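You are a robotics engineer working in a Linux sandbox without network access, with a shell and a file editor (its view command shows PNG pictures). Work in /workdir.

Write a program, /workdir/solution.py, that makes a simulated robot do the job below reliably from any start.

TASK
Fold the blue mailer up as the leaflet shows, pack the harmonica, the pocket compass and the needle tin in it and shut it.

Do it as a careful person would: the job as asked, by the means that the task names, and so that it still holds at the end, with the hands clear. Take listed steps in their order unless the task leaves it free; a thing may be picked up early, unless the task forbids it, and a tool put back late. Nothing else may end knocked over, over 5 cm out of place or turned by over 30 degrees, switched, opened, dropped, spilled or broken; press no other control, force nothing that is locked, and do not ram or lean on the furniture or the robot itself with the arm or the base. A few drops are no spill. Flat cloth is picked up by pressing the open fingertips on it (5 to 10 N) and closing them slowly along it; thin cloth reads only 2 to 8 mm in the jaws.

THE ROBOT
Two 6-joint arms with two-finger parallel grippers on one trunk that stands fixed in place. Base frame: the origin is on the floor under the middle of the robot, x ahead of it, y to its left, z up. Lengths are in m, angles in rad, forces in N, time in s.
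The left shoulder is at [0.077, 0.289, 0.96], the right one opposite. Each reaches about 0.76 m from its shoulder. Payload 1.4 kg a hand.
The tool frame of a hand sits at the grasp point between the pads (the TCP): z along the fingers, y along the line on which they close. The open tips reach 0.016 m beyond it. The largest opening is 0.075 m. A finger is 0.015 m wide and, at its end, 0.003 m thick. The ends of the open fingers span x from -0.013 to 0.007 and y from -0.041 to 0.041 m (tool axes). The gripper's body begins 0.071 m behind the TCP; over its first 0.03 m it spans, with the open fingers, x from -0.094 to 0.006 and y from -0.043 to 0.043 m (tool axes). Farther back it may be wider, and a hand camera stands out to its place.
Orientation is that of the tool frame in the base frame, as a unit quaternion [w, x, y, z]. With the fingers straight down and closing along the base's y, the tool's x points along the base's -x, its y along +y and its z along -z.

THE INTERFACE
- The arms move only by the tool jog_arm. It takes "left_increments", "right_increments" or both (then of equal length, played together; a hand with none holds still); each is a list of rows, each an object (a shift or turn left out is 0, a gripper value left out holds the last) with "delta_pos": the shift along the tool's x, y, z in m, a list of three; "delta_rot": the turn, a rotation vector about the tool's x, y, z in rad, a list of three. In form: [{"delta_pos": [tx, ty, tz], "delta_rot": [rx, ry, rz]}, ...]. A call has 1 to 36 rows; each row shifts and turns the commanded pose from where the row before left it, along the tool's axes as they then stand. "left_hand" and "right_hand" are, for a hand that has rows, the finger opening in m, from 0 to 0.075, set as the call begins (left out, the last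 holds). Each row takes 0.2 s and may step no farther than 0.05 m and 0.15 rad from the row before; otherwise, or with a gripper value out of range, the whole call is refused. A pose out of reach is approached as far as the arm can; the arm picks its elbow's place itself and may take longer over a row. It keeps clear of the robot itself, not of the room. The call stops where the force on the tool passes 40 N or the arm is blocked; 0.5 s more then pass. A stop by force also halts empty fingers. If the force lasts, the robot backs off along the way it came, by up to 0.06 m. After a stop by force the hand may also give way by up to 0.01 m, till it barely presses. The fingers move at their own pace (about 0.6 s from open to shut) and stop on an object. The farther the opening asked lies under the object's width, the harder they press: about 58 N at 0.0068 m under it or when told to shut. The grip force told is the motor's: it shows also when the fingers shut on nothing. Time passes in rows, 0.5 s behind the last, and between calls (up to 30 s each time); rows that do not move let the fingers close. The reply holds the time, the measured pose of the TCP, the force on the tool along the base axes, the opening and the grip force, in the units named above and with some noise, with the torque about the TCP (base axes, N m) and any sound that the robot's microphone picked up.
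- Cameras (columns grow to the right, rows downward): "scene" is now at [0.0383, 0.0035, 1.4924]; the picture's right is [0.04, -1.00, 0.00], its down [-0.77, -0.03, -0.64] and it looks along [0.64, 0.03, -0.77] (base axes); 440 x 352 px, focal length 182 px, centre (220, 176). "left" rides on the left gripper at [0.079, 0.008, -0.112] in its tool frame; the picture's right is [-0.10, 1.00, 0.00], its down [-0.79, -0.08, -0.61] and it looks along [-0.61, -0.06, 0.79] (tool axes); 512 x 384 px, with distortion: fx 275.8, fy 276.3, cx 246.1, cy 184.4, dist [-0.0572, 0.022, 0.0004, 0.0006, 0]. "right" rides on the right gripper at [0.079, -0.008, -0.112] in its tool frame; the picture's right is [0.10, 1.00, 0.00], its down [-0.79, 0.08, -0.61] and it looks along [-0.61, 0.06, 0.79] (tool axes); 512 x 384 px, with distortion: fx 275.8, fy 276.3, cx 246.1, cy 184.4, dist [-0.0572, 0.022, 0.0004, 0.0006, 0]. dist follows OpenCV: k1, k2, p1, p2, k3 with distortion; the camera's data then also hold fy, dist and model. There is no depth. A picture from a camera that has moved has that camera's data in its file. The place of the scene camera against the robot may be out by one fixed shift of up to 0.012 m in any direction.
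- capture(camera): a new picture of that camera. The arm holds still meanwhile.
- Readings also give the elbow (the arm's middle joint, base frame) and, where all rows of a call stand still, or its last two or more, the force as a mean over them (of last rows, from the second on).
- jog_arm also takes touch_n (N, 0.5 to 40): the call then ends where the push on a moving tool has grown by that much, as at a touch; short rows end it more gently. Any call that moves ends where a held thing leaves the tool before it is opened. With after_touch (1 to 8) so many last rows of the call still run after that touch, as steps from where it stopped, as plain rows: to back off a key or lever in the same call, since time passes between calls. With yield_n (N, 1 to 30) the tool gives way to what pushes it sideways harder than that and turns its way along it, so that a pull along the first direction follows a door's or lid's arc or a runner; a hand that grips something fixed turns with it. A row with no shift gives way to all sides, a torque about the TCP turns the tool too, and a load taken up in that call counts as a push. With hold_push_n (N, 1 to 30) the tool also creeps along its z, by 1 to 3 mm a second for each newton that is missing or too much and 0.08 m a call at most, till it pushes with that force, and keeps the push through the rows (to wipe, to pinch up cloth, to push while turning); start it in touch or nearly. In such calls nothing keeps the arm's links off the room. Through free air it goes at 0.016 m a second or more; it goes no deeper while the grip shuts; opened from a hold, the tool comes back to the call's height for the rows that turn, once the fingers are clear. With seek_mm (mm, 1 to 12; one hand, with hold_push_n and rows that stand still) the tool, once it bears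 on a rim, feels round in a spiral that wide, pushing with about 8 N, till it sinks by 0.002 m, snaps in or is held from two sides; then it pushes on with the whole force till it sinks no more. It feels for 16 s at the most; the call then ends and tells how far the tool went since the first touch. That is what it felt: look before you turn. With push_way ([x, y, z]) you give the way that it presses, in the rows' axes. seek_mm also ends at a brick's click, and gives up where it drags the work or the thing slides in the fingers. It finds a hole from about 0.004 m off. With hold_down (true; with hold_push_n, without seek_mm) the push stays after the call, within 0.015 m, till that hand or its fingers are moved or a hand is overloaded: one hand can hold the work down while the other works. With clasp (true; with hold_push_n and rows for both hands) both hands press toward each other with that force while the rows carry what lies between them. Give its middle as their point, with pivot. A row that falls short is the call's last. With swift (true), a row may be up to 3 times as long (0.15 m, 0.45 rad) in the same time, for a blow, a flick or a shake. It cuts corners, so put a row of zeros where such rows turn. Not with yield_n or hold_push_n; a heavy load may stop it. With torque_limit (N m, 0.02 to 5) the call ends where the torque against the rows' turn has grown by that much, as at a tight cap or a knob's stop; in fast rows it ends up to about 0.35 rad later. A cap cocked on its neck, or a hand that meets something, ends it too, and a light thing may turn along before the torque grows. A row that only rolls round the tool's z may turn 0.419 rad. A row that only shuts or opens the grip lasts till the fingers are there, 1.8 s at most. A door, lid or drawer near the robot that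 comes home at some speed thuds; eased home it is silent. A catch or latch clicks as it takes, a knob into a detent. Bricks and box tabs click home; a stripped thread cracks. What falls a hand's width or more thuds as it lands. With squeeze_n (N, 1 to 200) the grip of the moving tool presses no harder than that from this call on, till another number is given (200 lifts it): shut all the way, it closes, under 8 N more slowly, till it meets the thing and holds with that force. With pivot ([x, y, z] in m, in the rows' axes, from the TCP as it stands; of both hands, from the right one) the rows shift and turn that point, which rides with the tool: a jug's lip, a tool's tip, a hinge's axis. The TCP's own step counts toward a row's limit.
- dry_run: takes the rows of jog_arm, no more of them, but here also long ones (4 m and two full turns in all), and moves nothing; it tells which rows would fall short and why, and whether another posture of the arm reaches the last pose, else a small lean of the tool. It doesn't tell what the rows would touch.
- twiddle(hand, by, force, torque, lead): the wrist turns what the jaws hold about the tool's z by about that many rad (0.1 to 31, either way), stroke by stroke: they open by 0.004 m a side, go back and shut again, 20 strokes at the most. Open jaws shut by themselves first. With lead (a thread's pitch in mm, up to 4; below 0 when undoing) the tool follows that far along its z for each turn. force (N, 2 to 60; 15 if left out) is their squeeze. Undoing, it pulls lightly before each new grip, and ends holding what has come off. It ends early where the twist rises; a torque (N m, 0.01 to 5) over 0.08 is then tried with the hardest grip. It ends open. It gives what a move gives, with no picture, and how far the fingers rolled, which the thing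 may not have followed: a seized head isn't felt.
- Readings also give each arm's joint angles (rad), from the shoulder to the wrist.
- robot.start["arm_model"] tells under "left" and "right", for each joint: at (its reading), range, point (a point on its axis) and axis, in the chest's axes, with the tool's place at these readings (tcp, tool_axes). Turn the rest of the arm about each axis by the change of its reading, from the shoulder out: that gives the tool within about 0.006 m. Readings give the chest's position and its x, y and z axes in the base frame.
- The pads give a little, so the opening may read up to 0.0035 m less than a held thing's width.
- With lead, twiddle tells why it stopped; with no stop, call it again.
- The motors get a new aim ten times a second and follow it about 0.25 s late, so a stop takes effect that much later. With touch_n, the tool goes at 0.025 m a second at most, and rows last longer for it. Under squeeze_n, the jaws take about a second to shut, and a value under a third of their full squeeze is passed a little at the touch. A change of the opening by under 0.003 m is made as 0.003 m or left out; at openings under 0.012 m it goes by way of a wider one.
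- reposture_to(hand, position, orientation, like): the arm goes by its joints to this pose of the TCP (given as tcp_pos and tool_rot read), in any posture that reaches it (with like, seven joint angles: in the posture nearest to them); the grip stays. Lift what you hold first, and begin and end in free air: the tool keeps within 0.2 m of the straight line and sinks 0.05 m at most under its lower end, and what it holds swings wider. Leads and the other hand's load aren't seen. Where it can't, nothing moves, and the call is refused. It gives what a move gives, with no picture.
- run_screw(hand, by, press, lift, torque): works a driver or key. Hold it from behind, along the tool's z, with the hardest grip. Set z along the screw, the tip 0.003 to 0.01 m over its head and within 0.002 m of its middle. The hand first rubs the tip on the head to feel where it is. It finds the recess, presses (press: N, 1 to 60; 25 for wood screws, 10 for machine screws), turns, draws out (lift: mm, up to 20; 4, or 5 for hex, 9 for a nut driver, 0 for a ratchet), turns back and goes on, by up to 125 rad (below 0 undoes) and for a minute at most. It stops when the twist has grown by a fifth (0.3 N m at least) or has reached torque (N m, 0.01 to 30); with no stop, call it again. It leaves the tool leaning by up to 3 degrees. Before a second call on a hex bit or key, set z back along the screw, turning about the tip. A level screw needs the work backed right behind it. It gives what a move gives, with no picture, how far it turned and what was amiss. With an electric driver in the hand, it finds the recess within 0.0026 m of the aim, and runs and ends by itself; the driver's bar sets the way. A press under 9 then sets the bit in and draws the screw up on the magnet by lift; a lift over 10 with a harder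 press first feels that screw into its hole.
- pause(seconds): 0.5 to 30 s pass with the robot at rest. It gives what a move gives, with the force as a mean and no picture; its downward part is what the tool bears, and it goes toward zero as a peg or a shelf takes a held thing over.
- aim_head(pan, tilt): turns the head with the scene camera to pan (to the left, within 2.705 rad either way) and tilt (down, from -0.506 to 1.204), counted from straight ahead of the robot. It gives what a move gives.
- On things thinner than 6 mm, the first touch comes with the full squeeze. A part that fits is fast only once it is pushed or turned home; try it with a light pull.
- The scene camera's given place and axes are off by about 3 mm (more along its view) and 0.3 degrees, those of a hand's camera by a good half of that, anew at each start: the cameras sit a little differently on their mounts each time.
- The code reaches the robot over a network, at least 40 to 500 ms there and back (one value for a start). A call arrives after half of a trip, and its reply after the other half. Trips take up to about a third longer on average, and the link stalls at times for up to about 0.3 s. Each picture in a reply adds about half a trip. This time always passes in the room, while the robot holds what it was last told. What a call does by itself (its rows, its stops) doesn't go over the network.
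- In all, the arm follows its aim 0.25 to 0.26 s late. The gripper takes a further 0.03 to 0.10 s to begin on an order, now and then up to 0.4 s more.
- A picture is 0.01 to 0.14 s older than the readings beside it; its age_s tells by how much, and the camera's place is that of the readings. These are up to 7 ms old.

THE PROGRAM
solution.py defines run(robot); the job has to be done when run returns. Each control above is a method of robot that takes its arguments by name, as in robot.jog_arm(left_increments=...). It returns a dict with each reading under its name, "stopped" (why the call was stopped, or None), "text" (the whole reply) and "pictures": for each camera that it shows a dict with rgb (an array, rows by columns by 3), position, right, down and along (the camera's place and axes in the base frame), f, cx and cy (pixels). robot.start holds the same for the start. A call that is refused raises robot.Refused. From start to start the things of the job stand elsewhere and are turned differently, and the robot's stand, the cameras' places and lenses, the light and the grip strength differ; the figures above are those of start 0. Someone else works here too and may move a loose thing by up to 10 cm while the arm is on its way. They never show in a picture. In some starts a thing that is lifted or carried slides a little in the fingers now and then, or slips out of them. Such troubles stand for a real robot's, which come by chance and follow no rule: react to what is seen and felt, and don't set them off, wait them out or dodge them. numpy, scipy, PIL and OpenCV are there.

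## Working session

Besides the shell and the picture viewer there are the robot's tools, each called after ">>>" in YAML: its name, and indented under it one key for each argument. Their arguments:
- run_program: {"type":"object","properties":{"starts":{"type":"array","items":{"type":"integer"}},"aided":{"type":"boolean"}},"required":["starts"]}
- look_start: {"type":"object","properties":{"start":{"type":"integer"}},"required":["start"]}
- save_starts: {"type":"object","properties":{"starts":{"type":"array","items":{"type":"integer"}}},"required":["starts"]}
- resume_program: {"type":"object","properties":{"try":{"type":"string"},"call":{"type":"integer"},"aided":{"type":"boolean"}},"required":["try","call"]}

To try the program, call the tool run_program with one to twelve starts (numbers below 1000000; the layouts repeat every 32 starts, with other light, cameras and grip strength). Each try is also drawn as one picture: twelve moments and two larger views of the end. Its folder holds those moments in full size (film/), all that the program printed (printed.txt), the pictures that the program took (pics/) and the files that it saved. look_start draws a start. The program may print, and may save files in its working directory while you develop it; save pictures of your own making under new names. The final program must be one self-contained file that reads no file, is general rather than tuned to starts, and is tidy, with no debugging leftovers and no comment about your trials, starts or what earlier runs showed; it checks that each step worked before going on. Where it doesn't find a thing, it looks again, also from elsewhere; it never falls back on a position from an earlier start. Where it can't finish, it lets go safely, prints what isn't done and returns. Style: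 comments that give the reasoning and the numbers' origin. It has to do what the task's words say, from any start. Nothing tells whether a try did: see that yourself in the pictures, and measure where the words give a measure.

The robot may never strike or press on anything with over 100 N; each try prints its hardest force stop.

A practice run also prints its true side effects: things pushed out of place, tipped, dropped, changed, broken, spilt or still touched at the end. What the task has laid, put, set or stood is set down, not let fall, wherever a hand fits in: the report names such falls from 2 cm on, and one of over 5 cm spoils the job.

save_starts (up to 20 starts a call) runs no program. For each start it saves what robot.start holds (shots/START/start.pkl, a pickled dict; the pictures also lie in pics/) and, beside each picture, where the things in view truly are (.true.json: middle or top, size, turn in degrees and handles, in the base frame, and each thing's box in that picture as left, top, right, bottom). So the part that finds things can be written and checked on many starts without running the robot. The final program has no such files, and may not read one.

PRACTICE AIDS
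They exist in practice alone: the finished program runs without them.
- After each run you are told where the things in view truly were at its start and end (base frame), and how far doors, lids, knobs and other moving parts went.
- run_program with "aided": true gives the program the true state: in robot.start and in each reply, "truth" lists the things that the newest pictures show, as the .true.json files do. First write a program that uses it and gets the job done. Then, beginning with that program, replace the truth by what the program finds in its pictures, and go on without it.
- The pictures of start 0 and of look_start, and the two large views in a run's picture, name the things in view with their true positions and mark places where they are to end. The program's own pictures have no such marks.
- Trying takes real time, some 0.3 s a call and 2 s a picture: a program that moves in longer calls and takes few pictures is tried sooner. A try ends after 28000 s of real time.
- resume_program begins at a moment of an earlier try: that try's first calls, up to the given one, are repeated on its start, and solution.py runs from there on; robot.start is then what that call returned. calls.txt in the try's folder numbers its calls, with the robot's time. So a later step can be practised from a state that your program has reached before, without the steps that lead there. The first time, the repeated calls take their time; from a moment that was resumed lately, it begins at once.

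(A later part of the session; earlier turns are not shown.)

```bash
cd /workdir; cat dev/q_job.py
```

```text
class Job(Folder):
    """The steps of the leaflet. Each one ends with a check, and can be run again from what a failed try has left."""

    def fold_of(self, *names):
        self.measure(None, *self.arms, loose=names, doubt=45)
        return self.box.folds[names[0]]

    def check(self, name, least):
        if self.fold_of(name) < least:
            raise Trouble('the %s stands at %.0f degrees only' % (name, self.box.folds[name]))

    def lay_out(self):
        self.clear_table()
        self.place_blank()

    def start_flap(self, holder, spot, panel, name, edge, moment):
        """Get a flat flap off the table, pressing harder on its edge with each try."""
        if self.box.folds[name] > 9:
            return
        self.hold(holder, spot, panel)
        for attempt in range(4):
            self.lift(self.body.other(holder), name, edge, moment, end_on=12 + attempt)
            if self.fold_of(name) > 9:
                return self.unhold(holder)
        raise Trouble('the %s does not come off the table' % name)

    def start_front(self):
        """Raise the front wall so far that the shut fingers get under it later, while the floor is easy to hold."""
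        left, right = self.arms
        self.start_flap(left, (-5, 25), 'floor', FRONT, (-114.3, 25), 0.24)
        if self.box.folds[FRONT] <= 21:
            self.hold(left, (15, 25), force=18, brace=2)
            self.tilt_up(right, FRONT, (-105, 25), 50)
            self.check(FRONT, 21)
            self.unhold(left)

    def fold_back(self):
        left, right = self.arms
        if self.box.folds[BACK] < 20:
            self.start_flap(right, (165, 0), LID, TUCK, (271.2, 0), 0.2)
        self.hold(right, (-20, 0), force=19, brace=0, lean=42)
        if self.box.folds[BACK] < 20:
            self.raise_lid(left)
        self.push_wall(left, BACK, 0, 148, 35, 10)
        self.unhold(right)
        self.check(BACK, 72)

    def fold_front(self):
        left, right = self.arms
        self.hold(left, (22, 36), force=20, brace=2, lean=-4, pitch=24, via=(-0.022, 0.01, 0.085))
        self.push_wall(right, FRONT, -22, 142, 56, 0)
        self.unhold(left, via=(-0.022, 0.01, 0.1))
        self.check(FRONT, 76)

    def fold_ears(self, arm):
        """The other hand turns the mailer's lid away from the robot, so that each hand has a side, and holds it."""
        holder = self.body.other(arm)
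        self.pinch_front(holder)
        self.move_to(holder, self.lengthwise)
        self.press_down(holder)
        for name in (arm.hand + ' front ear', arm.hand + ' back ear'):
            if self.box.folds[name] < 60:
                self.push_flap(arm, name)
                self.check(name, 55)
        self.let_go(holder)

    def fold_side(self, arm):
        holder, outer = self.body.other(arm), arm.hand + ' outer wall'
        if holder.hand + ' outer wall' in self.fast:
            self.pinch_side(holder)
            self.move_to(holder, self.lengthwise)
        else:
            self.pinch_ear(holder)
        self.press_down(holder)
        if self.box.folds[outer] < 25:
            self.tilt_up(arm, outer, (0, 203 * arm.side), 88, pitch=15, holder=holder)
        clicked = self.roll_in(arm)
        self.let_go(holder)
        self.check(outer, 78)
        if not clicked:
            raise Trouble('the %s side has not clicked home' % arm.hand)
        self.box = self.box.folded({name: 90 for name in (FRONT, BACK, arm.hand + ' front ear', arm.hand + ' back ear')})
        self.fast |= {arm.hand + name for name in (' outer wall', ' wall top', ' inner wall', ' front ear', ' back ear')}
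        if holder.hand + ' outer wall' in self.fast:
            self.fast |= {FRONT, BACK}

    def put_in(self, thing, *place):
        """Pack a thing; first bring the mailer back if it has strayed from where both hands reach into it."""
        self.aside(*self.arms)
        self.measure(None, *self.arms)
        away = self.box.state()[:3] - self.lengthwise
        if np.linalg.norm(away[:2]) > 0.03 or abs(away[2]) > 10:
            holder = self.left if away[1] > 0 else self.right
            self.pinch_side(holder)
            self.move_to(holder, self.lengthwise)
            self.let_go(holder, back=0.09)
            self.aside(holder)
            self.measure(None, *self.arms)
        self.pack(thing, *place)

    def fold_wing(self, arm, last):
        """While it holds the lid for the last wing, the other hand brings the mailer near and bends the tuck flap."""
        holder, name = self.body.other(arm), arm.hand + ' lid wing'
        self.pinch_tuck(holder)
        if self.box.folds[name] < 65:
            self.push_flap(arm, name)
            self.check(name, 65)
        if last:
            self.aside(arm)
            self.move_to(holder, (max(0.42, self.table.edge + 0.08), 0.05, 0))
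            self.bend_tuck(holder)
        self.let_go(holder)

    def shut(self):
        if self.box.folds[LID] < 65:
            self.close_lid(self.left)
        height = self.press_lid(self.left)
        print('   lid height %.1f' % (height * 1e3))
        self.aside(*self.arms)
        self.check(LID, 72)

    def steps(self):
        """What each step is to do, the creases that it works on, and the call."""
        (left, right), (harmonica, compass, tin) = self.arms, self.things
        return [('finding the blank and the things', [], self.take_stock),
                ('laying the blank out', [], self.lay_out),
                ('raising the front wall', [FRONT], self.start_front),
                ('folding the back wall', [BACK, LID, TUCK], self.fold_back),
                ('folding the front wall', [FRONT], self.fold_front),
                *(('folding the %s ears' % arm.hand, [arm.hand + ' front ear', arm.hand + ' back ear'], self.fold_ears, arm)
                  for arm in (right, left)),
                *(('rolling the %s side in' % arm.hand, [arm.hand + name for name in (' outer wall', ' wall top', ' inner wall')], self.fold_side, arm)
                  for arm in (right, left)),
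                ('packing the harmonica', [], self.put_in, harmonica, 23, 0, 12, 19),
                ('packing the pocket compass', [], self.put_in, compass, -18, -26, 22),
                ('packing the needle tin', [], self.put_in, tin, -18, 30, 22),
                ('folding the left lid wing', ['left lid wing'], self.fold_wing, left, False),
                ('folding the right lid wing and the tuck flap', ['right lid wing', TUCK], self.fold_wing, right, True),
                ('shutting the lid', [LID, TUCK], self.shut)]

    def withdraw(self):
        """Stop pushing, put down what is carried, let go of the card and take both hands away."""
        for arm in self.arms:
            arm.relax()
        self.body.rest(*self.arms, rows=3)
        if self.grip and self.holds(self.grip[1], self.grip[0]):
            self.put_away(self.box.cloud()[:, :2])
        self.grip = None
        for arm in self.arms:
            arm.load = Arm.load
            if arm.pose()[0][2] < TABLE + 0.2:
                with contextlib.suppress(Trouble):
                    self.let_go(arm, min(0.075, arm.gap + 0.016))
        self.aside(*self.arms)

    def insist(self, creases, step, *args):
        """Run a step; where it fails, withdraw, look at the mailer afresh and run it again, four times in all."""
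        for attempt in range(4):
            try:
                if attempt and self.table:
                    self.measure(None, *self.arms, loose=creases, doubt=45, shift=0.05)
                return step(*args)
            except (Trouble, self.robot.Refused) as error:
                trouble = error
                TROUBLED(error)
            for _ in range(2):
                with contextlib.suppress(Trouble, self.robot.Refused):
                    self.withdraw()
                    break
        raise Trouble(trouble)
```

```bash
cd /workdir; cat dev/b_arm.py dev/m_work.py
```

```text
@functools.lru_cache(64)
def hand_balls(opening, side):
    """The hand as balls (x, y, z, radius in m, tool axes): fingers, slide, motors, camera on its rod."""
    balls = []
    for y in (-1, 1):
        for x, z, r in ((1, 11, 3), (-2, 2, 5), (-12, -6, 4), (-2, -12, 7), (-24, -17, 6), (-4, -28, 9), (-20, -32, 9),
                        (-38, -33, 8), (-5, -48, 11), (-28, -50, 11), (-50, -50, 11), (-70, -54, 11), (-85, -58, 10)):
            balls.append((x, y * (opening / MM / 2 + r * 0.9), z, r))
        balls.append((-4, y * (opening / MM / 2 + 19), -59, 9))
        balls += [(x, 32 * y, -76, 15) for x in (-16, -44, -72)]
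    balls += [(-12, 0, -76, 16), (-76, 0, -76, 16)] + [(-44, 0, z, 32) for z in (-95, -125, -155, -185)]
    balls += [(x, 6 * side, -122, 8) for x in (0, 20, 40, 60)] + [(89, 9 * side, -125, 23)]
    return np.array(balls) * MM


def room_between(a, b):
    return (np.linalg.norm(a[:, None, :3] - b[None, :, :3], axis=2) - a[:, None, 3] - b[None, :, 3]).min()


class Arm:
    """One arm: what it reads, what it was told, and how both differ from where it truly is."""
    STIFFNESS = np.array([80.0, 80.0, 80.0, 10.0, 10.0, 10.0])      # N m / rad
    FRICTION = np.array([0.25, 1.25, 0.7, 0.6, 0.6, 0.55]) * DEG
    load = np.zeros((0, 4))   # what the hand carries, as balls
    PLAY = np.array([0.13, 0.05, 0.0, 0.02, 0.05, 0.08]) * DEG

    def __init__(self, start, hand):
        self.hand = hand
        self.side = 1 if hand == 'left' else -1
        self.nominal = Chain(start, hand)
        self.correct(np.zeros(12))
        self.q_told = np.array(start[hand + '_joint angles'])[Chain.MOVING]
        self.read(start)
        self.band = np.array([-self.FRICTION, self.FRICTION])
        self.opening = self.gap
        self.anchor()
        self.relax()

    def correct(self, error):
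        self.error, self.chain = error, self.nominal.corrected(error)

    def angles(self, pos, rot, near):
        """The links' angles from a pose as read: each trails its motor by the gear's play."""
        q = self.nominal.solve(pos, rot, near, rounds=4)[0]
        return q - self.PLAY * np.tanh((self.q_told - q) / (0.1 * DEG))

    def read(self, reply):
        q = np.array(reply[self.hand + '_joint angles'])[Chain.MOVING]
        self.read_pos = np.array(reply[self.hand + '_tcp_pos'])
        self.read_rot = rot_of_quat(reply[self.hand + '_tool_rot'])
        self.q = self.angles(self.read_pos, self.read_rot, q)
        self.gap = reply[self.hand + '_finger_gap']
        self.force = np.array(reply[self.hand + '_ft_force'])
        self.grip = reply[self.hand + '_gripper_force']

    def anchor(self):
        """At the start and after a stop, the commanded pose is the measured one."""
        self.told = self.read_pos.copy(), self.read_rot.copy()
        self.q_told = self.q.copy()

    def relax(self):
        """Aim at where the arm is, and push no more."""
        self.q_aim = self.q.copy()
        self.lead = np.zeros(6)
        self.push = np.zeros(6)
        self.tip = np.zeros(3)

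    def pose(self, q=None, tip=np.zeros(3)):
        pos, rot = self.chain.pose(self.q if q is None else q)
        return pos + rot @ tip, rot

    def lag(self):
        """Shift and turn that would take the working point from where it is to where it is aimed."""
        (pos, rot), (aim_pos, aim_rot) = self.pose(tip=self.tip), self.pose(self.q_aim, self.tip)
        return np.r_[aim_pos - pos, vec_of(aim_rot @ rot.T)]

    def lacking(self, *ways):
        """The further push along these ways (unit shifts or turns) that would make up the lag along them."""
        ways = np.array([np.r_[way, np.zeros(6 - len(way))] for way in ways])
        jac = ways @ self.chain.jacobian(self.q, self.tip)
        return np.linalg.solve(jac / self.STIFFNESS @ jac.T, ways @ self.lag())

    def balls(self, q=None, opening=None, loaded=True):
        """The hand, wrist and forearm as balls in the base frame."""
        pos, rot, points, _ = self.chain.links(self.q_aim if q is None else q)
        hand = np.vstack([hand_balls(self.opening if opening is None else opening, self.side), self.load[:None if loaded else 0]])
        hand[:, :3] = hand[:, :3] @ rot.T + pos
        links = [np.r_[points[4], 0.036], np.r_[points[3], 0.042]]
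        links += [np.r_[points[3] + s * (points[2] - points[3]), 0.045] for s in (0.25, 0.5)]
        return np.vstack([hand, links])

    def posture(self, pos, rot, tip=np.zeros(3), near=None):
        """Joint readings that put a point of the tool at a true pose."""
        tcp = pos - rot @ tip
        q, miss = self.chain.posture(tcp, rot) if near is None else self.chain.solve(tcp, rot, near)
        if miss > 2 * MM:
            raise Trouble('the %s hand cannot reach %s (%.0f mm)' % (self.hand, np.round(pos, 3), miss / MM))
        return q

    def reaches(self, pos, rot, tip=(0, 0, 0)):
        """The posture for a pose in a list, or an empty list where it is out of reach or within 3 degrees of a limit."""
        q, miss = self.chain.posture(pos - rot @ np.array(tip) * MM, rot, margin=3 * DEG)
        return [q] if miss < MM else []

    def between(self, postures):
        """Postures from one to the next, a row apart (well under a row's 0.05 m and 0.15 rad)."""
        path = []
        for a, b in zip(postures, postures[1:]):
            speeds = np.array([self.chain.jacobian(a + s * (b - a)) @ (b - a) for s in (0, 0.5, 1)])
            rows = max(np.linalg.norm(speeds[:, :3], axis=1).max() / 0.03, np.linalg.norm(speeds[:, 3:], axis=1).max() / 0.11)
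            path += list(np.linspace(a, b, int(rows) + 2)[1:])
        return path

    def learn(self, before):
        """A joint that has just slid in free air rests at the edge of its friction: note how far that lags."""
        moved, lag = self.q - before, self.wanted() - self.q
        for j in np.nonzero(np.abs(moved) > 0.12 * DEG)[0]:
            self.band[int(moved[j] > 0), j] = lag[j]
        half = np.clip((self.band[1] - self.band[0]) / 2, 0.5 * self.FRICTION, 2 * self.FRICTION)
        self.band = self.band.mean(0) + np.array([-half, half])

    def wanted(self):
        torque = self.chain.jacobian(self.q_aim, self.tip).T @ self.push
        return np.clip(self.q_aim + self.lead + torque / self.STIFFNESS, self.chain.low + 0.01, self.chain.high - 0.01)

    def row(self):
        self.q_told = self.wanted()
        pos, rot = self.nominal.pose(self.q_told)
        old_pos, old_rot = self.told
        shift, spin = old_rot.T @ (pos - old_pos), vec_of(old_rot.T @ rot)
        part = min(1.0, 0.049 / max(np.linalg.norm(shift), 1e-9), 0.148 / max(np.linalg.norm(spin), 1e-9))
        shift, spin = shift * part, spin * part
        self.told = old_pos + old_rot @ shift, old_rot @ rot_of(spin)
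        return {'delta_pos': shift.tolist(), 'delta_rot': spin.tolist()}

    def step(self, q, push, tip):
        self.lead = np.clip(self.lead + 6 * (q - self.q_aim), *self.band)
        self.q_aim, self.push, self.tip = q, push, tip
        return self.row()


class Way:
    """A path for a point of the tool (mm, tool axes), with the push (N, N m) that it is to exert on the way."""

    def __init__(self, arm, tip=(0, 0, 0), speed=0.03):
        self.arm, self.speed = arm, speed
        self.tip = np.array(tip) * MM
        self.q, self.push = arm.q_aim, arm.push
        self.pos, self.rot = arm.pose(self.q, self.tip)
        self.steps = []

    def to(self, pos=None, rot=None, push=None, speed=None, rows=1):
        pos = self.pos if pos is None else np.asarray(pos, float)
        rot = self.rot if rot is None else rot
        push = self.push if push is None else np.r_[push, np.zeros(6 - len(push))]
        speed = speed or self.speed
        spin = vec_of(self.rot.T @ rot)
        n = int(np.ceil(max(rows, np.linalg.norm(pos - self.pos) / speed, np.linalg.norm(spin) / min(0.11, 10 * speed))))
        for s in np.arange(1, n + 1) / n:
            self.q = self.arm.posture(self.pos + s * (pos - self.pos), self.rot @ rot_of(s * spin), self.tip, self.q)
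            self.steps.append((self.q, self.push + s * (push - self.push), self.tip))
        self.pos, self.rot, self.push = pos, rot, push
        return self

    def stay(self, rows):
        self.steps += [(self.q, self.push, self.tip)] * rows
        return self

    def by(self, shift, **more):
        return self.to(self.pos + shift, **more)

    def swing(self, pos, rot):
        return self.through([self.arm.posture(pos, rot, self.tip)])

    def through(self, postures):
        """Through free air by the joints, which can't run into a joint's limit on the way."""
        self.push = np.zeros(6)
        self.steps += [(q, self.push, self.tip) for q in self.arm.between([self.q, *postures])]
        self.q = postures[-1]
        self.pos, self.rot = self.arm.pose(self.q, self.tip)
        return self


class Body:
    def __init__(self, robot):
        self.robot = robot
        self.left, self.right = self.arms = Arm(robot.start, 'left'), Arm(robot.start, 'right')
        self.heard = ''

    def other(self, arm):
        return self.right if arm is self.left else self.left

    def send(self, rows, openings=None, **options):
        args = {arm.hand + '_increments': r for arm, r in rows.items()}
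        for arm, opening in (openings or {}).items():
            args[arm.hand + '_hand'] = arm.opening = float(opening)
        reply = self.reply = self.robot.jog_arm(**args, **options)
        for arm in self.arms:
            arm.read(reply)
        self.heard += ' '.join(re.findall(r'heard: .*', reply['text']))
        for line in reply['text'].split('\n'):
            if not line.startswith(('t:', 'left_', 'right_', 'chest', 'head', 'left joints', 'right joints', 'stops so far')):
                print('   >>', reply['t'], line)
        for arm in rows:
            off = np.linalg.norm(arm.told[0] - arm.read_pos) / MM, np.linalg.norm(vec_of(arm.told[1].T @ arm.read_rot)) / DEG
            if off[0] > 150 or off[1] > 22:
                print('   .. %s ahead %.0f mm %.0f deg' % (arm.hand, *off), np.round((arm.q_told - arm.q) / DEG))
        if 'out of reach' in reply['text']:
            for arm in rows:
                self.reset(arm, reply)
            raise Trouble('an arm could not follow its path')
        if reply['stopped']:
            for arm in self.arms:
                arm.anchor()
        return reply['stopped']

    def reset(self, arm, reply):
        """After a row has fallen short, the commanded pose is unknown: set it to the measured one."""
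        pose = (reply[arm.hand + reading] for reading in ('_tcp_pos', '_tool_rot', '_joint angles'))
        with contextlib.suppress(self.robot.Refused):
            self.robot.reposture_to(hand=arm.hand, **dict(zip(('position', 'orientation', 'like'), pose)))
        arm.anchor()

    def follow(self, *ways, openings=None, **options):
        """Play the ways together. One stop may be a mere jolt in the force reading: both arms then take up their
        aims again. A second one means that something is in the way."""
        count, first, jolts = max(len(way.steps) for way in ways), 0, 0
        while first < count:
            rows, least = {way.arm: [] for way in ways}, 1.0
            for i in range(first, min(first + 36, count)):
                for way in ways:
                    rows[way.arm].append(way.arm.step(*way.steps[min(i, len(way.steps) - 1)]))
                least = min(least, room_between(self.left.balls(), self.right.balls()))
            if least < 0.015:
                print('   !! hands near: %.0f mm' % (least / MM))
            if least < 0:
                raise Trouble('the hands would meet')
            stopped = self.send(rows, openings, **options)
            if not stopped:
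                first, openings = first + 36, None
                continue
            # Card that shifts between the jaws is told as lost, too; that only counts for a thing that is carried.
            jolts += 1 if 'held thing' not in stopped else 2 if any(len(way.arm.load) for way in ways) else 0.3
            if jolts > 1:
                for arm in self.arms:
                    arm.relax()
                raise Trouble(stopped)
            row = re.search(r'row (\d+)', stopped)
            first = min(count - 1, first + max(0, int(row.group(1)) - 2 if row else 0))
            for way in ways:
                way.arm.q_aim, way.arm.push, way.arm.tip = way.steps[min(first, len(way.steps) - 1)]
            self.send({arm: [arm.row() for _ in range(5)] for arm in self.arms})

    def rest(self, *arms, rows=1, opening=None, **options):
        ways = [Way(arm, arm.tip / MM).stay(rows) for arm in arms]
        self.follow(*ways, openings=None if opening is None else dict.fromkeys(arms, opening), **options)

    def settle(self, *arms, within=1.0 * MM, rounds=4):
        """In free air: nudge each joint across its friction until the hand is where it was aimed."""
        self.rest(*arms)
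        for _ in range(rounds):
            before = {}
            for arm in arms:
                lag = arm.lag()
                if np.linalg.norm(lag[:3]) < within and np.linalg.norm(lag[3:]) < 1.2 * DEG:
                    continue
                miss, behind = arm.q_aim - arm.q, arm.wanted() - arm.q
                lever = np.linalg.norm(arm.chain.jacobian(arm.q, arm.tip)[:3], axis=0) + 0.03
                for j in np.nonzero(np.abs(miss) * lever > 0.4 * within)[0]:
                    way = int(miss[j] > 0)
                    if (behind[j] - arm.band[way, j]) * miss[j] > 0:
                        arm.band[way, j] = behind[j]
                    arm.lead[j] = arm.band[way, j]
                before[arm] = arm.q
            if not before:
                break
            self.rest(*before, rows=2)
            for arm, q in before.items():
                arm.learn(q)


TIP = (0, 0, 14)   # between the fingers' ends (mm, tool axes)
FLEX = 0.2 * MM    # how far the fingertips give per newton without the joints' readings showing it


class Finger:
    """A point of a hand (mm, tool axes) that pushes card along stations: (point, orientation, push, ways of yielding).
    It keeps the further push that was needed along each of these ways, up to the most given for it."""

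    def __init__(self, arm, tip, most):
        self.arm, self.tip, self.most = arm, tip, np.array(most, float)
        self.extra = np.zeros(len(most))

    def way(self, stations=()):
        way = Way(self.arm, self.tip)
        for point, rot, push, ways in stations:
            push = six(push) + self.extra @ [six(w) for w in ways]
            way.to(point + FLEX * push[:3], rot, push=push)
        return way

    def make_up(self, ways):
        self.extra = np.clip(self.extra + 0.8 * self.arm.lacking(*ways), -self.most, self.most)


class Worker:
    """The robot at the table: what it knows of the scene, how it looks, and how it gets about."""

    def __init__(self, robot):
        self.robot = robot
        self.body = Body(robot)
        self.left, self.right = self.arms = self.body.arms
        self.eyes = {arm: Camera(robot.start, arm.hand, arm) for arm in self.arms}
        self.eyes[None] = Camera(robot.start, 'scene')
        self.box = self.table = None
        self.things = things_to_pack()
        self.fast = set()   # creases that the folded sides hold

    # ---- getting about

    def obstacles(self, but=None, lowest=0.0):
        clouds = [np.zeros((1, 3))] + [thing.cloud() for thing in self.things if thing.pos is not None and thing is not but]
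        clouds += [self.table.cloud] if self.table else []
        clouds = np.vstack(clouds + ([self.box.cloud()] if self.box else []))
        return cKDTree(clouds[(clouds[:, 2] > TABLE + lowest) | (clouds[:, 2] == 0)])

    @staticmethod
    def gaps(tree, balls):
        """How far balls are from these obstacles, and from the plate that the arms stand on."""
        plate = np.linalg.norm(np.maximum(balls[..., [0, 2]] - (0.153, 0.93), 0), axis=-1)
        return np.minimum(tree.query(balls[..., :3], distance_upper_bound=0.09)[0], plate) - balls[..., 3]

    def travel(self, arm, pos, rot, tip=(0, 0, 0), opening=None):
        """Take a hand through free air to a pose. Where the direct way passes close by something, try detours
        that back out from the start and come in to the goal from above, from the side or from the robot."""
        tree, other, way = self.obstacles(), self.body.other(arm).balls(), Way(arm, tip)
        goal = arm.posture(pos, rot, way.tip)
        widest = max(arm.gap, opening or 0)
        ends, random = [(q, *arm.pose(q)) for q in (way.q, goal)], np.random.default_rng(0)

        def judge(shifts):
            postures = [arm.chain.solve(at + shift, axes, q, 0.05, rounds=6)[0] for (q, at, axes), shift in zip(ends, shifts) if shift.any()]
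            balls = np.array([arm.balls(q, widest) for q in [way.q] + arm.between([way.q, *postures, goal])])
            gaps = np.minimum(self.gaps(tree, balls), balls[..., 2] - balls[..., 3] - TABLE + 0.008)
            gaps = np.minimum(gaps.min(1), [room_between(b, other) - 0.008 for b in balls])
            # 30 mm are wanted, as the hand trails its aim; near the ends, only as much as can be won there.
            rows = np.arange(len(gaps))
            lack = np.maximum(np.minimum(0.03, np.minimum(gaps[0] + 0.006 * rows, gaps[-1] + 0.006 * rows[::-1])) - gaps, 0)
            return lack.max() + 0.1 * lack.sum() + 1e-4 * len(gaps), ((gaps > 0.004) | (lack < 0.004)).all(), shifts, postures + [goal]

        def detour(axes, most):
            return unit(random.random(4) ** 3 @ [-axes[:, 2], UP, (0, arm.side, 0), (-1, 0, 0)]) * random.uniform(0.03, most)

        best = judge(np.zeros((2, 3)))
        for attempt in range(300):
            if best[1] and best[0] < 0.007 + 2e-4 * attempt:
                break
            if attempt > 10 and attempt % 2:
                shifts = best[2] + random.normal(0, 0.03, (2, 3))
            else:
                shifts = np.array([detour(axes, min(0.3, 0.13 + 0.003 * attempt)) * (random.random() < 0.8) for _, _, axes in ends])
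            best = min(best, judge(shifts), key=lambda judged: (not judged[1], judged[0]))
        else:
            raise Trouble('the %s hand finds no free way' % arm.hand)
        if attempt > 70: print('   travel', arm.hand, attempt, best[:2], caller())
        self.body.follow(way.through(best[3]), openings=None if opening is None else {arm: opening})

    def aside(self, *arms):
        """Out of the head's view of the table's middle, with the hand's camera turned to it."""
        for arm in arms:
            pos = np.array([0.30, 0.33 * arm.side, 0.97])
            if np.linalg.norm(arm.pose(arm.q_aim)[0] - pos) > 0.005:
                self.travel(arm, pos, rot_z(-20 * arm.side) @ DOWN)

    def steer(self, tracks, chunk=2, astray=np.inf):
        """Take fingers along their stations together, making up for their lag after every few."""
        for first in range(0, len(next(iter(tracks.values()))), chunk):
            self.body.follow(*(finger.way(stations[first:first + chunk]) for finger, stations in tracks.items()))
            WATCH(self, tracks, first)
            for finger, stations in tracks.items():
                if np.linalg.norm(finger.arm.lag()[:3]) > astray:
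                    return False
                finger.make_up(stations[first:first + chunk][-1][3])
        return True

    def ease(self, arm):
        """Stop pushing, where the hand now is."""
        self.body.follow(Way(arm, arm.tip / MM).by(-arm.lag()[:3], push=np.zeros(6), rows=2))

    def let_go(self, arm, opening=0.03, back=0.06):
        self.ease(arm)
        self.body.rest(arm, rows=2, opening=opening, squeeze_n=200)
        way = Way(arm)
        self.body.follow(way.by(-back * way.rot[:, 2], speed=0.015))

    def hand(self, arm, lean=0.0, pitch=0.0):
        """A hand's orientation, square to the mailer: its wrist leans to its own side and pitches toward the robot."""
        return rot_z((self.box.yaw + 45) % 90 - 45) @ rot_x(-lean * arm.side) @ rot_y(-pitch) @ DOWN

    @staticmethod
    def bearing(arm, point):
        """Direction (degrees) and distance of a point from the arm's foot."""
        away = point[:2] - arm.chain.point[0, :2]
        return np.arctan2(away[1], away[0]) / DEG, np.linalg.norm(away)

    def outreach(self, arm, point):
        """Fingers down with the camera toward the arm's foot, pitched as far as the reach needs."""
        yaw, distance = self.bearing(arm, point)
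        return rot_z(yaw) @ rot_y(-np.interp(distance, (0.40, 0.63, 0.72), (5, 42, 60))) @ DOWN

    # ---- looking

    def look(self, arm=None):
        camera = self.eyes[arm]
        return View(camera, self.robot.capture(camera=camera.name)['pictures'][camera.name], self.arms)

    def look_from(self, arm, pos, rot):
        self.travel(arm, np.array(pos), rot, opening=0.075)
        self.body.settle(arm, within=3 * MM, rounds=1)
        return self.look(arm)

    def look_over(self, arm):
        """Three views from high up that together show this hand's half of the table."""
        return [self.look_from(arm, (x, y * arm.side, z), rot_z(yaw * arm.side) @ rot_y(-pitch) @ DOWN)
                for x, y, z, yaw, pitch in ((0.27, 0.30, 1.0, 12, -8), (0.42, 0.22, 1.0, -10, 12), (0.38, 0.32, 0.98, 18, 3))]

    def survey(self):
        """Find the flat blank, and use its known outline to calibrate the arms and the cameras."""
        for camera in self.eyes.values():
            camera.error = np.zeros(6)
        for arm in self.arms:
            arm.correct(np.zeros(12))
        self.aside(*self.arms)
        self.robot.aim_head(pan=0.0, tilt=1.05)
        views, high = [self.look()], []
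        box, share = search_flat(views[0], (0.43, 0.0), 0.3, np.arange(-180, 180, 4))
        if share < 0.6:
            raise Trouble('no flat blue blank in sight')
        self.box = box = refine(box, views, doubts_of(0.02, 5), box, (8, 6, 4), slack=0)
        middle = box.point((45, 0, 0))
        for arm in self.arms:
            for x, y, z, yaw, pitch, lean in [(0.32, 0.14, 0.93, -35, 0, 0), (0.26, 0.05, 0.88, -15, 10, 0), (0.30, 0.0, 0.90, 0, 20, 25),
                                              (0.42, 0.16, 0.90, -80, 10, 0), (0.46, 0.14, 0.90, -100, 0, -15), (0.40, 0.14, 0.84, -90, 45, 0),
                                              (0.36, 0.20, 0.84, -60, 25, 0), (0.36, 0.0, 0.84, 0, 10, 45), (0.30, -0.05, 0.95, 20, 10, 30)]:
                rot = rot_x(-lean * arm.side) @ rot_z(yaw * arm.side) @ rot_y(-pitch) @ DOWN
                pos = np.array([x + (middle[0] - 0.47) / 2, y * arm.side + middle[1] / 2, z])
                if arm.reaches(pos, rot):
                    views.append(self.look_from(arm, pos, rot))
                    align(views[-1], box)
            high += self.look_over(arm)
            self.aside(arm)
        box = calibrate(box, views)
        for view in high:
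            view.place()
            mark_edges(view, box, 6)
        self.box = calibrate(box, views + high)
        misses = np.concatenate([view.miss for view in views[1:]])
        print('   calibration: median miss %.2f px, %d marks' % (np.median(np.abs(misses)), len(misses)))
        if np.median(np.abs(misses)) > 0.8:
            raise Trouble('the pictures of the blank do not agree')
        for arm in self.arms:
            tie_fingertips([view for view in views if view.camera.arm is arm])
        for view in views + high:
            view.place()
        return views[1:] + high

    def measure(self, *arms, loose=(), doubt=24, shift=5 * MM):
        """Fit the mailer anew to pictures by these hands (None: the head). Loose creases may be far from where
        they are expected; if much wood is seen where the mailer should be, search farther."""
        views, prior = [self.look(arm) for arm in arms], self.box
        flat = {name for name in CREASES if prior.point(PANELS[name].outline, name)[:, 2].max() < TABLE + 0.001}
        creases = {name: doubt if name in loose else 0 if name in self.fast | flat else 6 if prior.folds[name] > 10 else 3 for name in CREASES}
        doubts = doubts_of(shift, shift / (2.5 * MM), creases)
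        self.box = refine(scan(prior, views, doubts), views, doubts, prior)
        wood, covered = sum(view.misfit(self.box) for view in views)
        MEASURED(self, views, prior, doubts, wood / max(covered, 1))
        if wood > (0.2 if FRONT in self.fast else 0.1) * covered and shift < 0.05:   # packed things look like wood
            self.box = prior
            self.measure(*dict.fromkeys((*arms, None)), loose=loose, doubt=doubt, shift=0.05)
```

```bash
cd /workdir; cat dev/c_box.py dev/x_util.py dev/log.py dev/e1.py; cat st.py nt.sh mk.sh
```

```text
CARD = 3.0   # mm; the creases lie in the middle of this thickness


class Panel:
    """A piece of the blank as it lies flat (mm): its crease, the way from there outward, and its outline.

    The outline starts and ends on the crease. u runs from the front wall to the lid, v to the left, w up."""

    def __init__(self, name, parent, outward, outline):
        self.name, self.parent = name, parent
        self.outline = np.c_[np.array(outline, float), np.zeros(len(outline))]
        self.outward = np.array([*outward, 0.0])
        self.axis = cross(self.outward, UP)
        self.hinge = (self.outline[0] + self.outline[-1]) / 2 + UP * CARD / 2
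        corners = self.outline[:, :2].astype(np.float32)
        grid = np.mgrid[-120:280:6, -222:222:6].reshape(2, -1).T.astype(float)
        grid = grid[((grid > corners.min(0)) & (grid < corners.max(0))).all(1)]
        points = [p for p in grid if cv2.pointPolygonTest(corners, tuple(p), False) > 0]
        for a, b in zip(corners, np.roll(corners, 1, axis=0)):
            points += list(np.linspace(a, b, int(np.linalg.norm(b - a) / 5) + 2))
        self.cloud = np.c_[points, np.full(len(points), CARD / 2)]
        rim = np.linspace(self.outline, np.roll(self.outline, -1, axis=0), 3, endpoint=False).reshape(-1, 3)
        self.slab = np.vstack([rim, rim + UP * CARD])


def blank_panels():
    def both_halves(half, mirror):
        return half + [(u * mirror[0], v * mirror[1]) for u, v in half[::-1]]

    def across_v(half):
        return both_halves(half, (1, -1))

    def across_u(half, side):
        return both_halves([(u, v * side) for u, v in half], (-1, 1))

    panels = [
        Panel('floor', None, (1, 0), across_v([(-51.5, 88.3), (51.5, 88.3)])),
        Panel('front wall', 'floor', (-1, 0), across_v([(-51.5, 85), (-114.3, 85), (-114.3, 11), (-105, 5)])),
        Panel('back wall', 'floor', (1, 0), across_v([(51.5, 85), (114.4, 85)])),
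        Panel('lid', 'back wall', (1, 0), across_v([(114.4, 77), (214.1, 77)])),
        Panel('tuck flap', 'lid', (1, 0),
              across_v([(214.1, 72.4), (250.9, 72.4), (259.8, 69.9), (266.8, 63.9), (271.2, 54.5)]))]
    ear = [(54.5, 85), (54.5, 129), (57.5, 132.4), (96.7, 132.5), (111, 107.7), (112.5, 85)]
    wing = [(116.5, 77), (117, 85), (124.7, 98.6), (135.3, 111.5), (148.6, 123.2), (160.7, 131.3), (189, 130.8), (207.9, 77)]
    for hand, side in (('left', 1), ('right', -1)):
        out = (0, side)
        panels += [
            Panel(hand + ' front ear', 'front wall', out, [(-u, v * side) for u, v in ear]),
            Panel(hand + ' back ear', 'back wall', out, [(u, v * side) for u, v in ear]),
            Panel(hand + ' outer wall', 'floor', out, across_u([(52.7, 88.3), (52.7, 151.3)], side)),
            Panel(hand + ' wall top', hand + ' outer wall', out, across_u([(48.8, 151.3), (48.8, 158.1)], side)),
            Panel(hand + ' inner wall', hand + ' wall top', out, across_u([(48.8, 158.1), (45.7, 219.6)], side)),
            Panel(hand + ' lid wing', 'lid', out, [(u, v * side) for u, v in wing])]
    return {panel.name: panel for panel in panels}


PANELS = blank_panels()
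CREASES = list(PANELS)[1:]


def carries(crease, name):
    """Whether a panel moves when this crease folds."""
    return name is not None and (name == crease or carries(crease, PANELS[name].parent))


class Mailer:
    """Where the mailer's floor lies (m, degrees) and how far each crease is folded (degrees)."""

    def __init__(self, x, y, yaw, folds=None):
        self.x, self.y, self.yaw = x, y, yaw
        self.folds = {**dict.fromkeys(CREASES, 0.0), **(folds or {})}
        self.frames = {'floor': (rot_z(yaw), np.array([x, y, TABLE]))}

    @classmethod
    def of(cls, state):
        return cls(*state[:3], dict(zip(CREASES, state[3:])))

    def state(self):
        return np.array([self.x, self.y, self.yaw, *self.folds.values()])

    def folded(self, folds):
        return Mailer(self.x, self.y, self.yaw, {**self.folds, **folds})

    def moved(self, x, y, yaw):
        return Mailer(x, y, yaw, self.folds)

    def sweep(self, creases, *keys, step):
        """The mailer as these creases go from each set of angles to the next, at most a step apart."""
        keys = np.array(keys, float)
        angles = [np.linspace(a, b, int(np.ceil(np.abs(b - a).max() / step)) + 1)[1:] for a, b in zip(keys, keys[1:])]
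        return [self.folded(dict(zip(creases, row))) for row in np.vstack(angles)]

    def frame(self, name='floor'):
        """Turn and shift that take a panel from the flat drawing (in m) to the base frame."""
        if name not in self.frames:
            panel = PANELS[name]
            rot, shift = self.frame(panel.parent)
            fold = turn(panel.axis, self.folds[name] * DEG)
            self.frames[name] = rot @ fold, shift + rot @ (panel.hinge - fold @ panel.hinge) * MM
        return self.frames[name]

    def point(self, flat, name='floor'):
        rot, shift = self.frame(name)
        return np.asarray(flat, float) * MM @ rot.T + shift

    def way(self, flat, name='floor'):
        return np.asarray(flat, float) @ self.frame(name)[0].T

    def local(self, point, name='floor'):
        rot, shift = self.frame(name)
        return (point - shift) @ rot / MM

    def cloud(self):
        return np.vstack([self.point(panel.cloud, name) for name, panel in PANELS.items()])

import sys as _sys
np.set_printoptions(precision=1,suppress=True,linewidth=200)
SHOW=();VERBOSE=False;KEEP=True;WATCHING=None;_kept=[0]
def C(a): return np.cos(a*DEG)
def S(a): return np.sin(a*DEG)
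def caller(skip=2,n=2):
    f=_sys._getframe(skip);who=[]
    while f and len(who)<n and f.f_code.co_name not in('main','run'):
        if f.f_code.co_name not in('approach','fold_of','<lambda>','measure','bend','steer','follow','rest','steps','dry','step','row'): who.append(f.f_code.co_name)
        f=f.f_back
    return '<'.join(who)
def show(arm,tag='',M=None):
    p,R=arm.pose(tip=arm.tip);Q=M.frame()[0].T if M else np.eye(3);lag=arm.lag()
    print(tag,arm.hand[0],'at',M.local(p) if M else p*1000,'lag',Q@lag[:3]*1000,Q@lag[3:]/DEG,'push',Q@arm.push[:3],'F',Q@arm.force,'gap %.1f'%(arm.gap*1000))
def short(k): return ''.join(w[0] for w in k.split())
def tfolds(): return {t['name'][12:]:t['now'] for t in ROBOT.truth.values() if 'now' in t and t['name'].startswith('blue mailer ')}
def ang(*names):
    T={short(k):v for k,v in tfolds().items()}
    return ' '.join('%s=%.0f'%(n,T[n]) for n in (names or T) if n in T and (names or abs(T[n])>2))
def tmailer(M):
    m=ROBOT.truth['blue mailer']
    y=(m['yaw']+90-M.yaw+90)%180-90+M.yaw
    return Mailer(m['centre'][0],m['centre'][1],y,{**M.folds,**tfolds()})
def overlay(view,M,name=None,k=2):
    im=cv2.resize(view.rgb[:,:,::-1].copy(),None,fx=k,fy=k,interpolation=cv2.INTER_CUBIC)
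    for n,p in PANELS.items():
        e=np.roll(p.outline,-1,axis=0)
        rim=np.concatenate([np.linspace(a,b,6,endpoint=False) for a,b in zip(p.outline,e)])
        px=view.project(M.point(rim+UP*CARD/2,n))
        cv2.polylines(im,[np.round((np.clip(px,-3e3,3e3)+.5)*k*8-4).astype(np.int32)],True,(0,255,255),1,cv2.LINE_AA,3)
    if view.marks is not None:
        for p in view.marks[2]: cv2.circle(im,tuple(np.round((p+.5)*k*8-4).astype(int).tolist()),10,(0,0,255),-1,cv2.LINE_AA,3)
    if view.camera.arm: im=im[::-1,::-1].copy()
    if name: cv2.imwrite(name,im)
    return im
def note(*a):
    with open('notes.txt','a') as o: print(ROBOT.n,*a,file=o)
def MEASURED(J,views,prior,doubts,misfit):
    M=J.box
    if not ROBOT.truth:
        note('M',caller(),'%.0f %.0f %.1f'%(M.x*1e3,M.y*1e3,M.yaw),' '.join('%s=%.0f'%(short(k),v) for k,v in M.folds.items() if abs(v)>3),'misfit %.2f'%misfit)
        if KEEP: keep('m%04d'%ROBOT.n,dict(views=views,prior=prior,doubts=doubts,est=M,truth=None,who=caller()))
        return
    T=tmailer(M);off=getattr(J,'off',np.zeros(2));T=T.moved(T.x+off[0],T.y+off[1],T.yaw)
    e=M.state()-T.state();p=prior.state()-T.state()
    note('M',caller(),'err %.0f %.0f %.1f (prior %.0f %.0f %.1f)'%(e[0]*1e3,e[1]*1e3,e[2],p[0]*1e3,p[1]*1e3,p[2]),
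         ' '.join('%s=%.0f%s'%(short(k),T.folds[k],'(%+.0f)'%d if abs(d)>2.5 else '') for k,d in zip(CREASES,e[3:]) if abs(T.folds[k])>3 or abs(d)>2.5),'misfit %.2f'%misfit)
    if KEEP: keep('m%04d'%ROBOT.n,dict(views=views,prior=prior,doubts=doubts,est=M,truth=T,who=caller()))
def WATCH(J,tracks,first):
    if not WATCHING or not any(w in caller(2,4) for w in WATCHING): return
    arm=list(tracks)[0].arm;J.look(arm);Q=J.box.frame()[0].T
    note('  w',first,ang(*SHOW),'box',(J.box.local(tmailer(J.box).point((0,0,0))+np.r_[J.off,0])[:2]).round(),'%.1f'%(ROBOT.truth['blue mailer']['centre'][2]*1e3-741),*['| at %s push %s lag %s'%(J.box.local(f.arm.pose(tip=f.arm.tip)[0]).round().astype(int),Q@f.arm.push[:3],(Q@f.arm.lag()[:3]*1e3).round().astype(int)) for f in tracks])
NAMES='take_stock lay_out start_front fold_back fold_front right_ears left_ears right_side left_side harmonica compass tin left_wing right_wing shut'.split()
def steps(J,last=None):
    for i,(text,*step) in list(enumerate(J.steps()))[getattr(J,'done',0):]:
        name=NAMES[i];note('=====',name)
        J.insist(*step);J.done=i+1
        checkpoint(J,name)
        if name==last: break
def TROUBLED(e):
    t='%d trouble: %s @ %s'%(ROBOT.n,e,'<'.join('%s:%d'%(f.name,f.lineno) for f in _tb.extract_tb(e.__traceback__)[:0:-1]));note(t)
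    import builtins;builtins.print(t[:150])
def IN_HAND(J,thing,view,score,ahead,pos,way):
    t=''
    if thing.name in ROBOT.truth: t='true %.1f z %.1f tilt %s'%((tthing(J,thing)[0]-pos[:2])@way[:2]*1e3,(ROBOT.truth[thing.name]['centre'][2]-pos[2])*1e3,ROBOT.truth[thing.name].get('tilt'))
    note('H',thing.name,'%.2f %.1f'%(score,ahead*1e3),t)
def IN_BOX(J,thing,view,score,seen,yaw):
    t=''
    if thing.name in ROBOT.truth: t='true %s'%tmailer(J.box).local(np.array(ROBOT.truth[thing.name]['centre']))
    note('B',thing.name,'%.2f'%score,J.box.local(np.r_[seen,TABLE])[:2],yaw,t)
    if KEEP: keep('b%04d'%ROBOT.n,dict(view=view,box=J.box,name=thing.name))
CHEAT=False
def tthing(J,thing):
    t=ROBOT.truth[thing.name];pos=np.array(t['centre'][:2])+getattr(J,'off',0)
    if thing.round: return pos-0.003*rot_z(t['yaw']+90)[:2,0],wrap(t['yaw']+90)
    return pos,(t['yaw']+90)%180-90
_spot,_find=Packer.spot,Packer.find_things
def _spot2(J,arm,thing):
    J.before=thing.pos,thing.yaw;_spot(J,arm,thing)
    if thing.round and thing.pos is not None and thing.name in ROBOT.truth: note('   loop err',wrap(thing.yaw-tthing(J,thing)[1]))
def _find2(J,things,views,tints):
    _find(J,things,views,tints)
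    if ROBOT.truth:
        if not hasattr(J,'off'): J.off=np.array([J.box.x,J.box.y])-ROBOT.truth['blue mailer']['centre'][:2];note('off',J.off*1e3)
        note('F',*[(short(t.name),None if t.pos is None else ((t.pos-tthing(J,t)[0])*1e3).round()) for t in things if t.name in ROBOT.truth])
    if KEEP: keep('f%04d'%ROBOT.n,dict(views=views,box=J.box,truth={t.name:tthing(J,t) for t in things if t.name in ROBOT.truth}))
    if CHEAT and ROBOT.truth:
        for t in things: t.pos,t.yaw=tthing(J,t)
Packer.spot,Packer.find_things=_spot2,_find2
def SPOTTED(J,thing,view,score,pos,yaw):
    T=tthing(J,thing) if thing.name in ROBOT.truth else None
    note('S',thing.name,'%.2f'%score,*(((pos-T[0])*1e3,0 if thing.round else round((yaw-T[1]+90)%180-90)) if T else (pos*1e3,yaw)))
    if KEEP: keep('s%04d'%ROBOT.n,dict(view=view,box=J.box,name=thing.name,before=J.before,truth=T))

import pickle as _pickle, base64 as _b64, zlib as _zlib, traceback as _tb
class Logged:
    """dev only: counts calls"""
    def __init__(s, robot, n=0):
        s.r = robot; s.start = robot.start; s.Refused = robot.Refused; s.n = n; s.last = robot.start; s.truth = {}
    def __getattr__(s, n):
        if n.startswith('__'): raise AttributeError(n)
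        f = getattr(s.r, n)
        def g(**k):
            s.n += 1
            r = f(**k); s.last = r
            for t in r.get('truth', []): s.truth[t['name']] = t
            if 'left_ft_force' in r:
                import sys
                f_ = sys._getframe(1); who = []
                while f_ and len(who) < 12:
                    if f_.f_code.co_name not in ('send', 'follow', 'run', '<genexpr>'): who.append('%s:%d' % (f_.f_code.co_name, f_.f_lineno))
                    if f_.f_code.co_name in ('main', 'work'): break
                    f_ = f_.f_back
                with open('log.txt', 'a') as o:
                    o.write('%d %.1f %s%s L%s %.1f R%s %.1f %s\n' % (s.n, r['t'], 'l' * ('left_increments' in k), 'r' * ('right_increments' in k), np.round(r['left_ft_force']).astype(int), r['left_finger_gap'] * 1e3,
                            np.round(r['right_ft_force']).astype(int), r['right_finger_gap'] * 1e3, '<'.join(who[:3])))
            return r
        return g
def _dump(o):
    if isinstance(o, (Arm, Body, Camera, Mailer, Chain, Job)) or type(o).__name__ in ('Thing',):
        return o
class _P(_pickle.Pickler):
    def persistent_id(s, o):
        if isinstance(o, Logged): return 'robot'
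        if isinstance(o, type) and globals().get(o.__name__) is o and o.__module__ == __name__: return 'cls:' + o.__name__
class _U(_pickle.Unpickler):
    def persistent_load(s, k):
        return s.robot if k == 'robot' else globals()[k[4:]]
def checkpoint(job, name):
    import io
    job.body.reply = None
    f = io.BytesIO(); _P(f).dump(job)
    n = job.body.robot.n
    open('state_%s.txt' % name, 'w').write('%d %s' % (n, _b64.b64encode(_zlib.compress(f.getvalue())).decode()))
    note('== checkpoint', name, 't', job.body.robot.last.get('t'))
def keep(name,obj):
    import io
    f=io.BytesIO();_P(f).dump(obj);open(name+'.pk','wb').write(f.getvalue())
def load(path):
    import io
    u=_U(io.BytesIO(open(path,'rb').read()));u.robot=None;return u.load()
def _gs(s):
    d={k:v for k,v in s.__dict__.items() if k not in('blueness','cardness','tints')};d['rgb']=cv2.imencode('.png',s.rgb)[1];d['hidden']=cv2.imencode('.png',s.hidden)[1];return d
def _ss(s,d):
    s.__dict__.update(d);s.rgb=cv2.imdecode(d['rgb'],1)
    if 'hidden' in d: s.hidden=cv2.imdecode(d['hidden'],0)
View.__getstate__=_gs;View.__setstate__=_ss
def run(robot):
    import io
    if RESUME:
        raw, tries = robot, []
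        for entry in RESUME:
            n, blob = entry.split()
            robot = Logged(raw, int(n))
            u = _U(io.BytesIO(_zlib.decompress(_b64.b64decode(blob)))); u.robot = robot
            job = u.load()
            tries.append((sum(np.linalg.norm(a.read_pos - raw.start[a.hand + '_tcp_pos']) for a in job.arms) if 'left_tcp_pos' in raw.start else 0, job, robot))
        _, job, robot = min(tries, key=lambda t: t[0])
    else:
        robot = Logged(robot); job = Job(robot)
    global ROBOT; ROBOT = robot
    global print
    import builtins;_print=builtins.print
    def print(*a,file=None,**k):
        if file is None: note(*a)
        else: _print(*a,file=file,**k)
    try: main(job)
    except Trouble as e:
        t='TROUBLE %s @ %s'%(e,'<'.join('%s:%d'%(f.name,f.lineno) for f in _tb.extract_tb(e.__traceback__)[:1:-1]));note(t);_print(t)
    else: _print('all steps done')
SHOW=('fw','bw','l','tf','llw','rlw')
_rest=Body.rest
def rest(s,*a,**k):
    _rest(s,*a,**k)
    if caller(2,1)=='seat' and ROBOT.truth:
        h=a[0].hand[0];JJ.look(a[0]);A=a[0];Q=JJ.box.frame()[0].T
        note('  r',k,' '.join('%s=%.1f'%(short(n),v) for n,v in tfolds().items() if short(n) in('fw','bw',*(h+x for x in('ow','wt','iw')))),'grip',A.grip,'gap %.1f'%(A.gap*1e3),JJ.box.local(A.pose(tip=np.array((4,0,15))*MM)[0]),'lean %.1f'%(np.arcsin((Q@A.pose()[1][:,1])[2])/DEG*A.side),'F',Q@A.force)
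Body.rest=rest
def main(J):
    global JJ,WATCHING;JJ=J
    WATCHING=['close_lid'] if ROBOT.start.get('truth') else None
    steps(J)
import sys,re
# seat rows: python3 st.py run... (first attempt only unless -a)
for d in sys.argv[1:]:
    if d=='-a': continue
    print('##',d);on=False
    for l in open('runs/%s/notes.txt'%d):
        if '===== right_side' in l: on=True
        if '===== harmonica' in l: break
        if not on: continue
        n=l.split()[0];v=dict(re.findall(r'(\w+)=(-?[\d.]+)',l))
        if '  r {' in l:
            h='r' if 'row' in v and v.get('riw') and 'liw' not in v else 'l'
            m=re.search(r'grip ([\d.]+) gap ([\d.]+) \[(.*?)\] lean (\S+) F \[(.*?)\]',l)
            print(n,h,'o',(re.findall(r"opening': ([\d.]+)",l) or ['-'])[0],*['%.0f'%float(v[k]) for k in (h+'ow',h+'wt',h+'iw','fw','bw')],'g%.0f'%float(m[1]),m[2],*['%.0f'%float(x) for x in m[3].split()],'ln',m[4],'F',*['%.0f'%float(x) for x in m[5].split()])
        elif '>>' in l: print(l.strip()[:75])
        elif 'M roll_in' in l: print(n,'M',re.search(r'err \S+ \S+ \S+',l)[0],*[x for x in l.split() if re.match('(fw|bw|.fe|.be|.ow|.wt|.iw)=',x)])
        elif 'trouble' in l:
            print(l.strip()[:70])
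            if '-a' not in sys.argv: break
#!/bin/bash
# usage: nt.sh run from to [width]
sed -n "/===== $2/,/===== ${3:-zzz}/p" runs/$1/notes.txt | sed -E 's/ (lfe|lbe|rfe|rbe|low|lwt|liw|row|rwt|riw)=(8[5-9]|9[0-4])(\([-+][0-9]\))?//g' | cut -c1-${4:-170}
#!/bin/bash
# usage: mk.sh experiment [state files]
cd /workdir; e=$1; shift
(cat dev/[a-w]_*.py dev/x_util.py dev/$e.py; echo "RESUME = ["; for f in "$@"; do echo "'$(cat $f)',"; done; echo "]"; cat dev/log.py) > solution.py; python3 -m py_compile solution.py
for f in "$@"; do echo "resume $(dirname $f) call $(cut -d' ' -f1 $f)"; done
```

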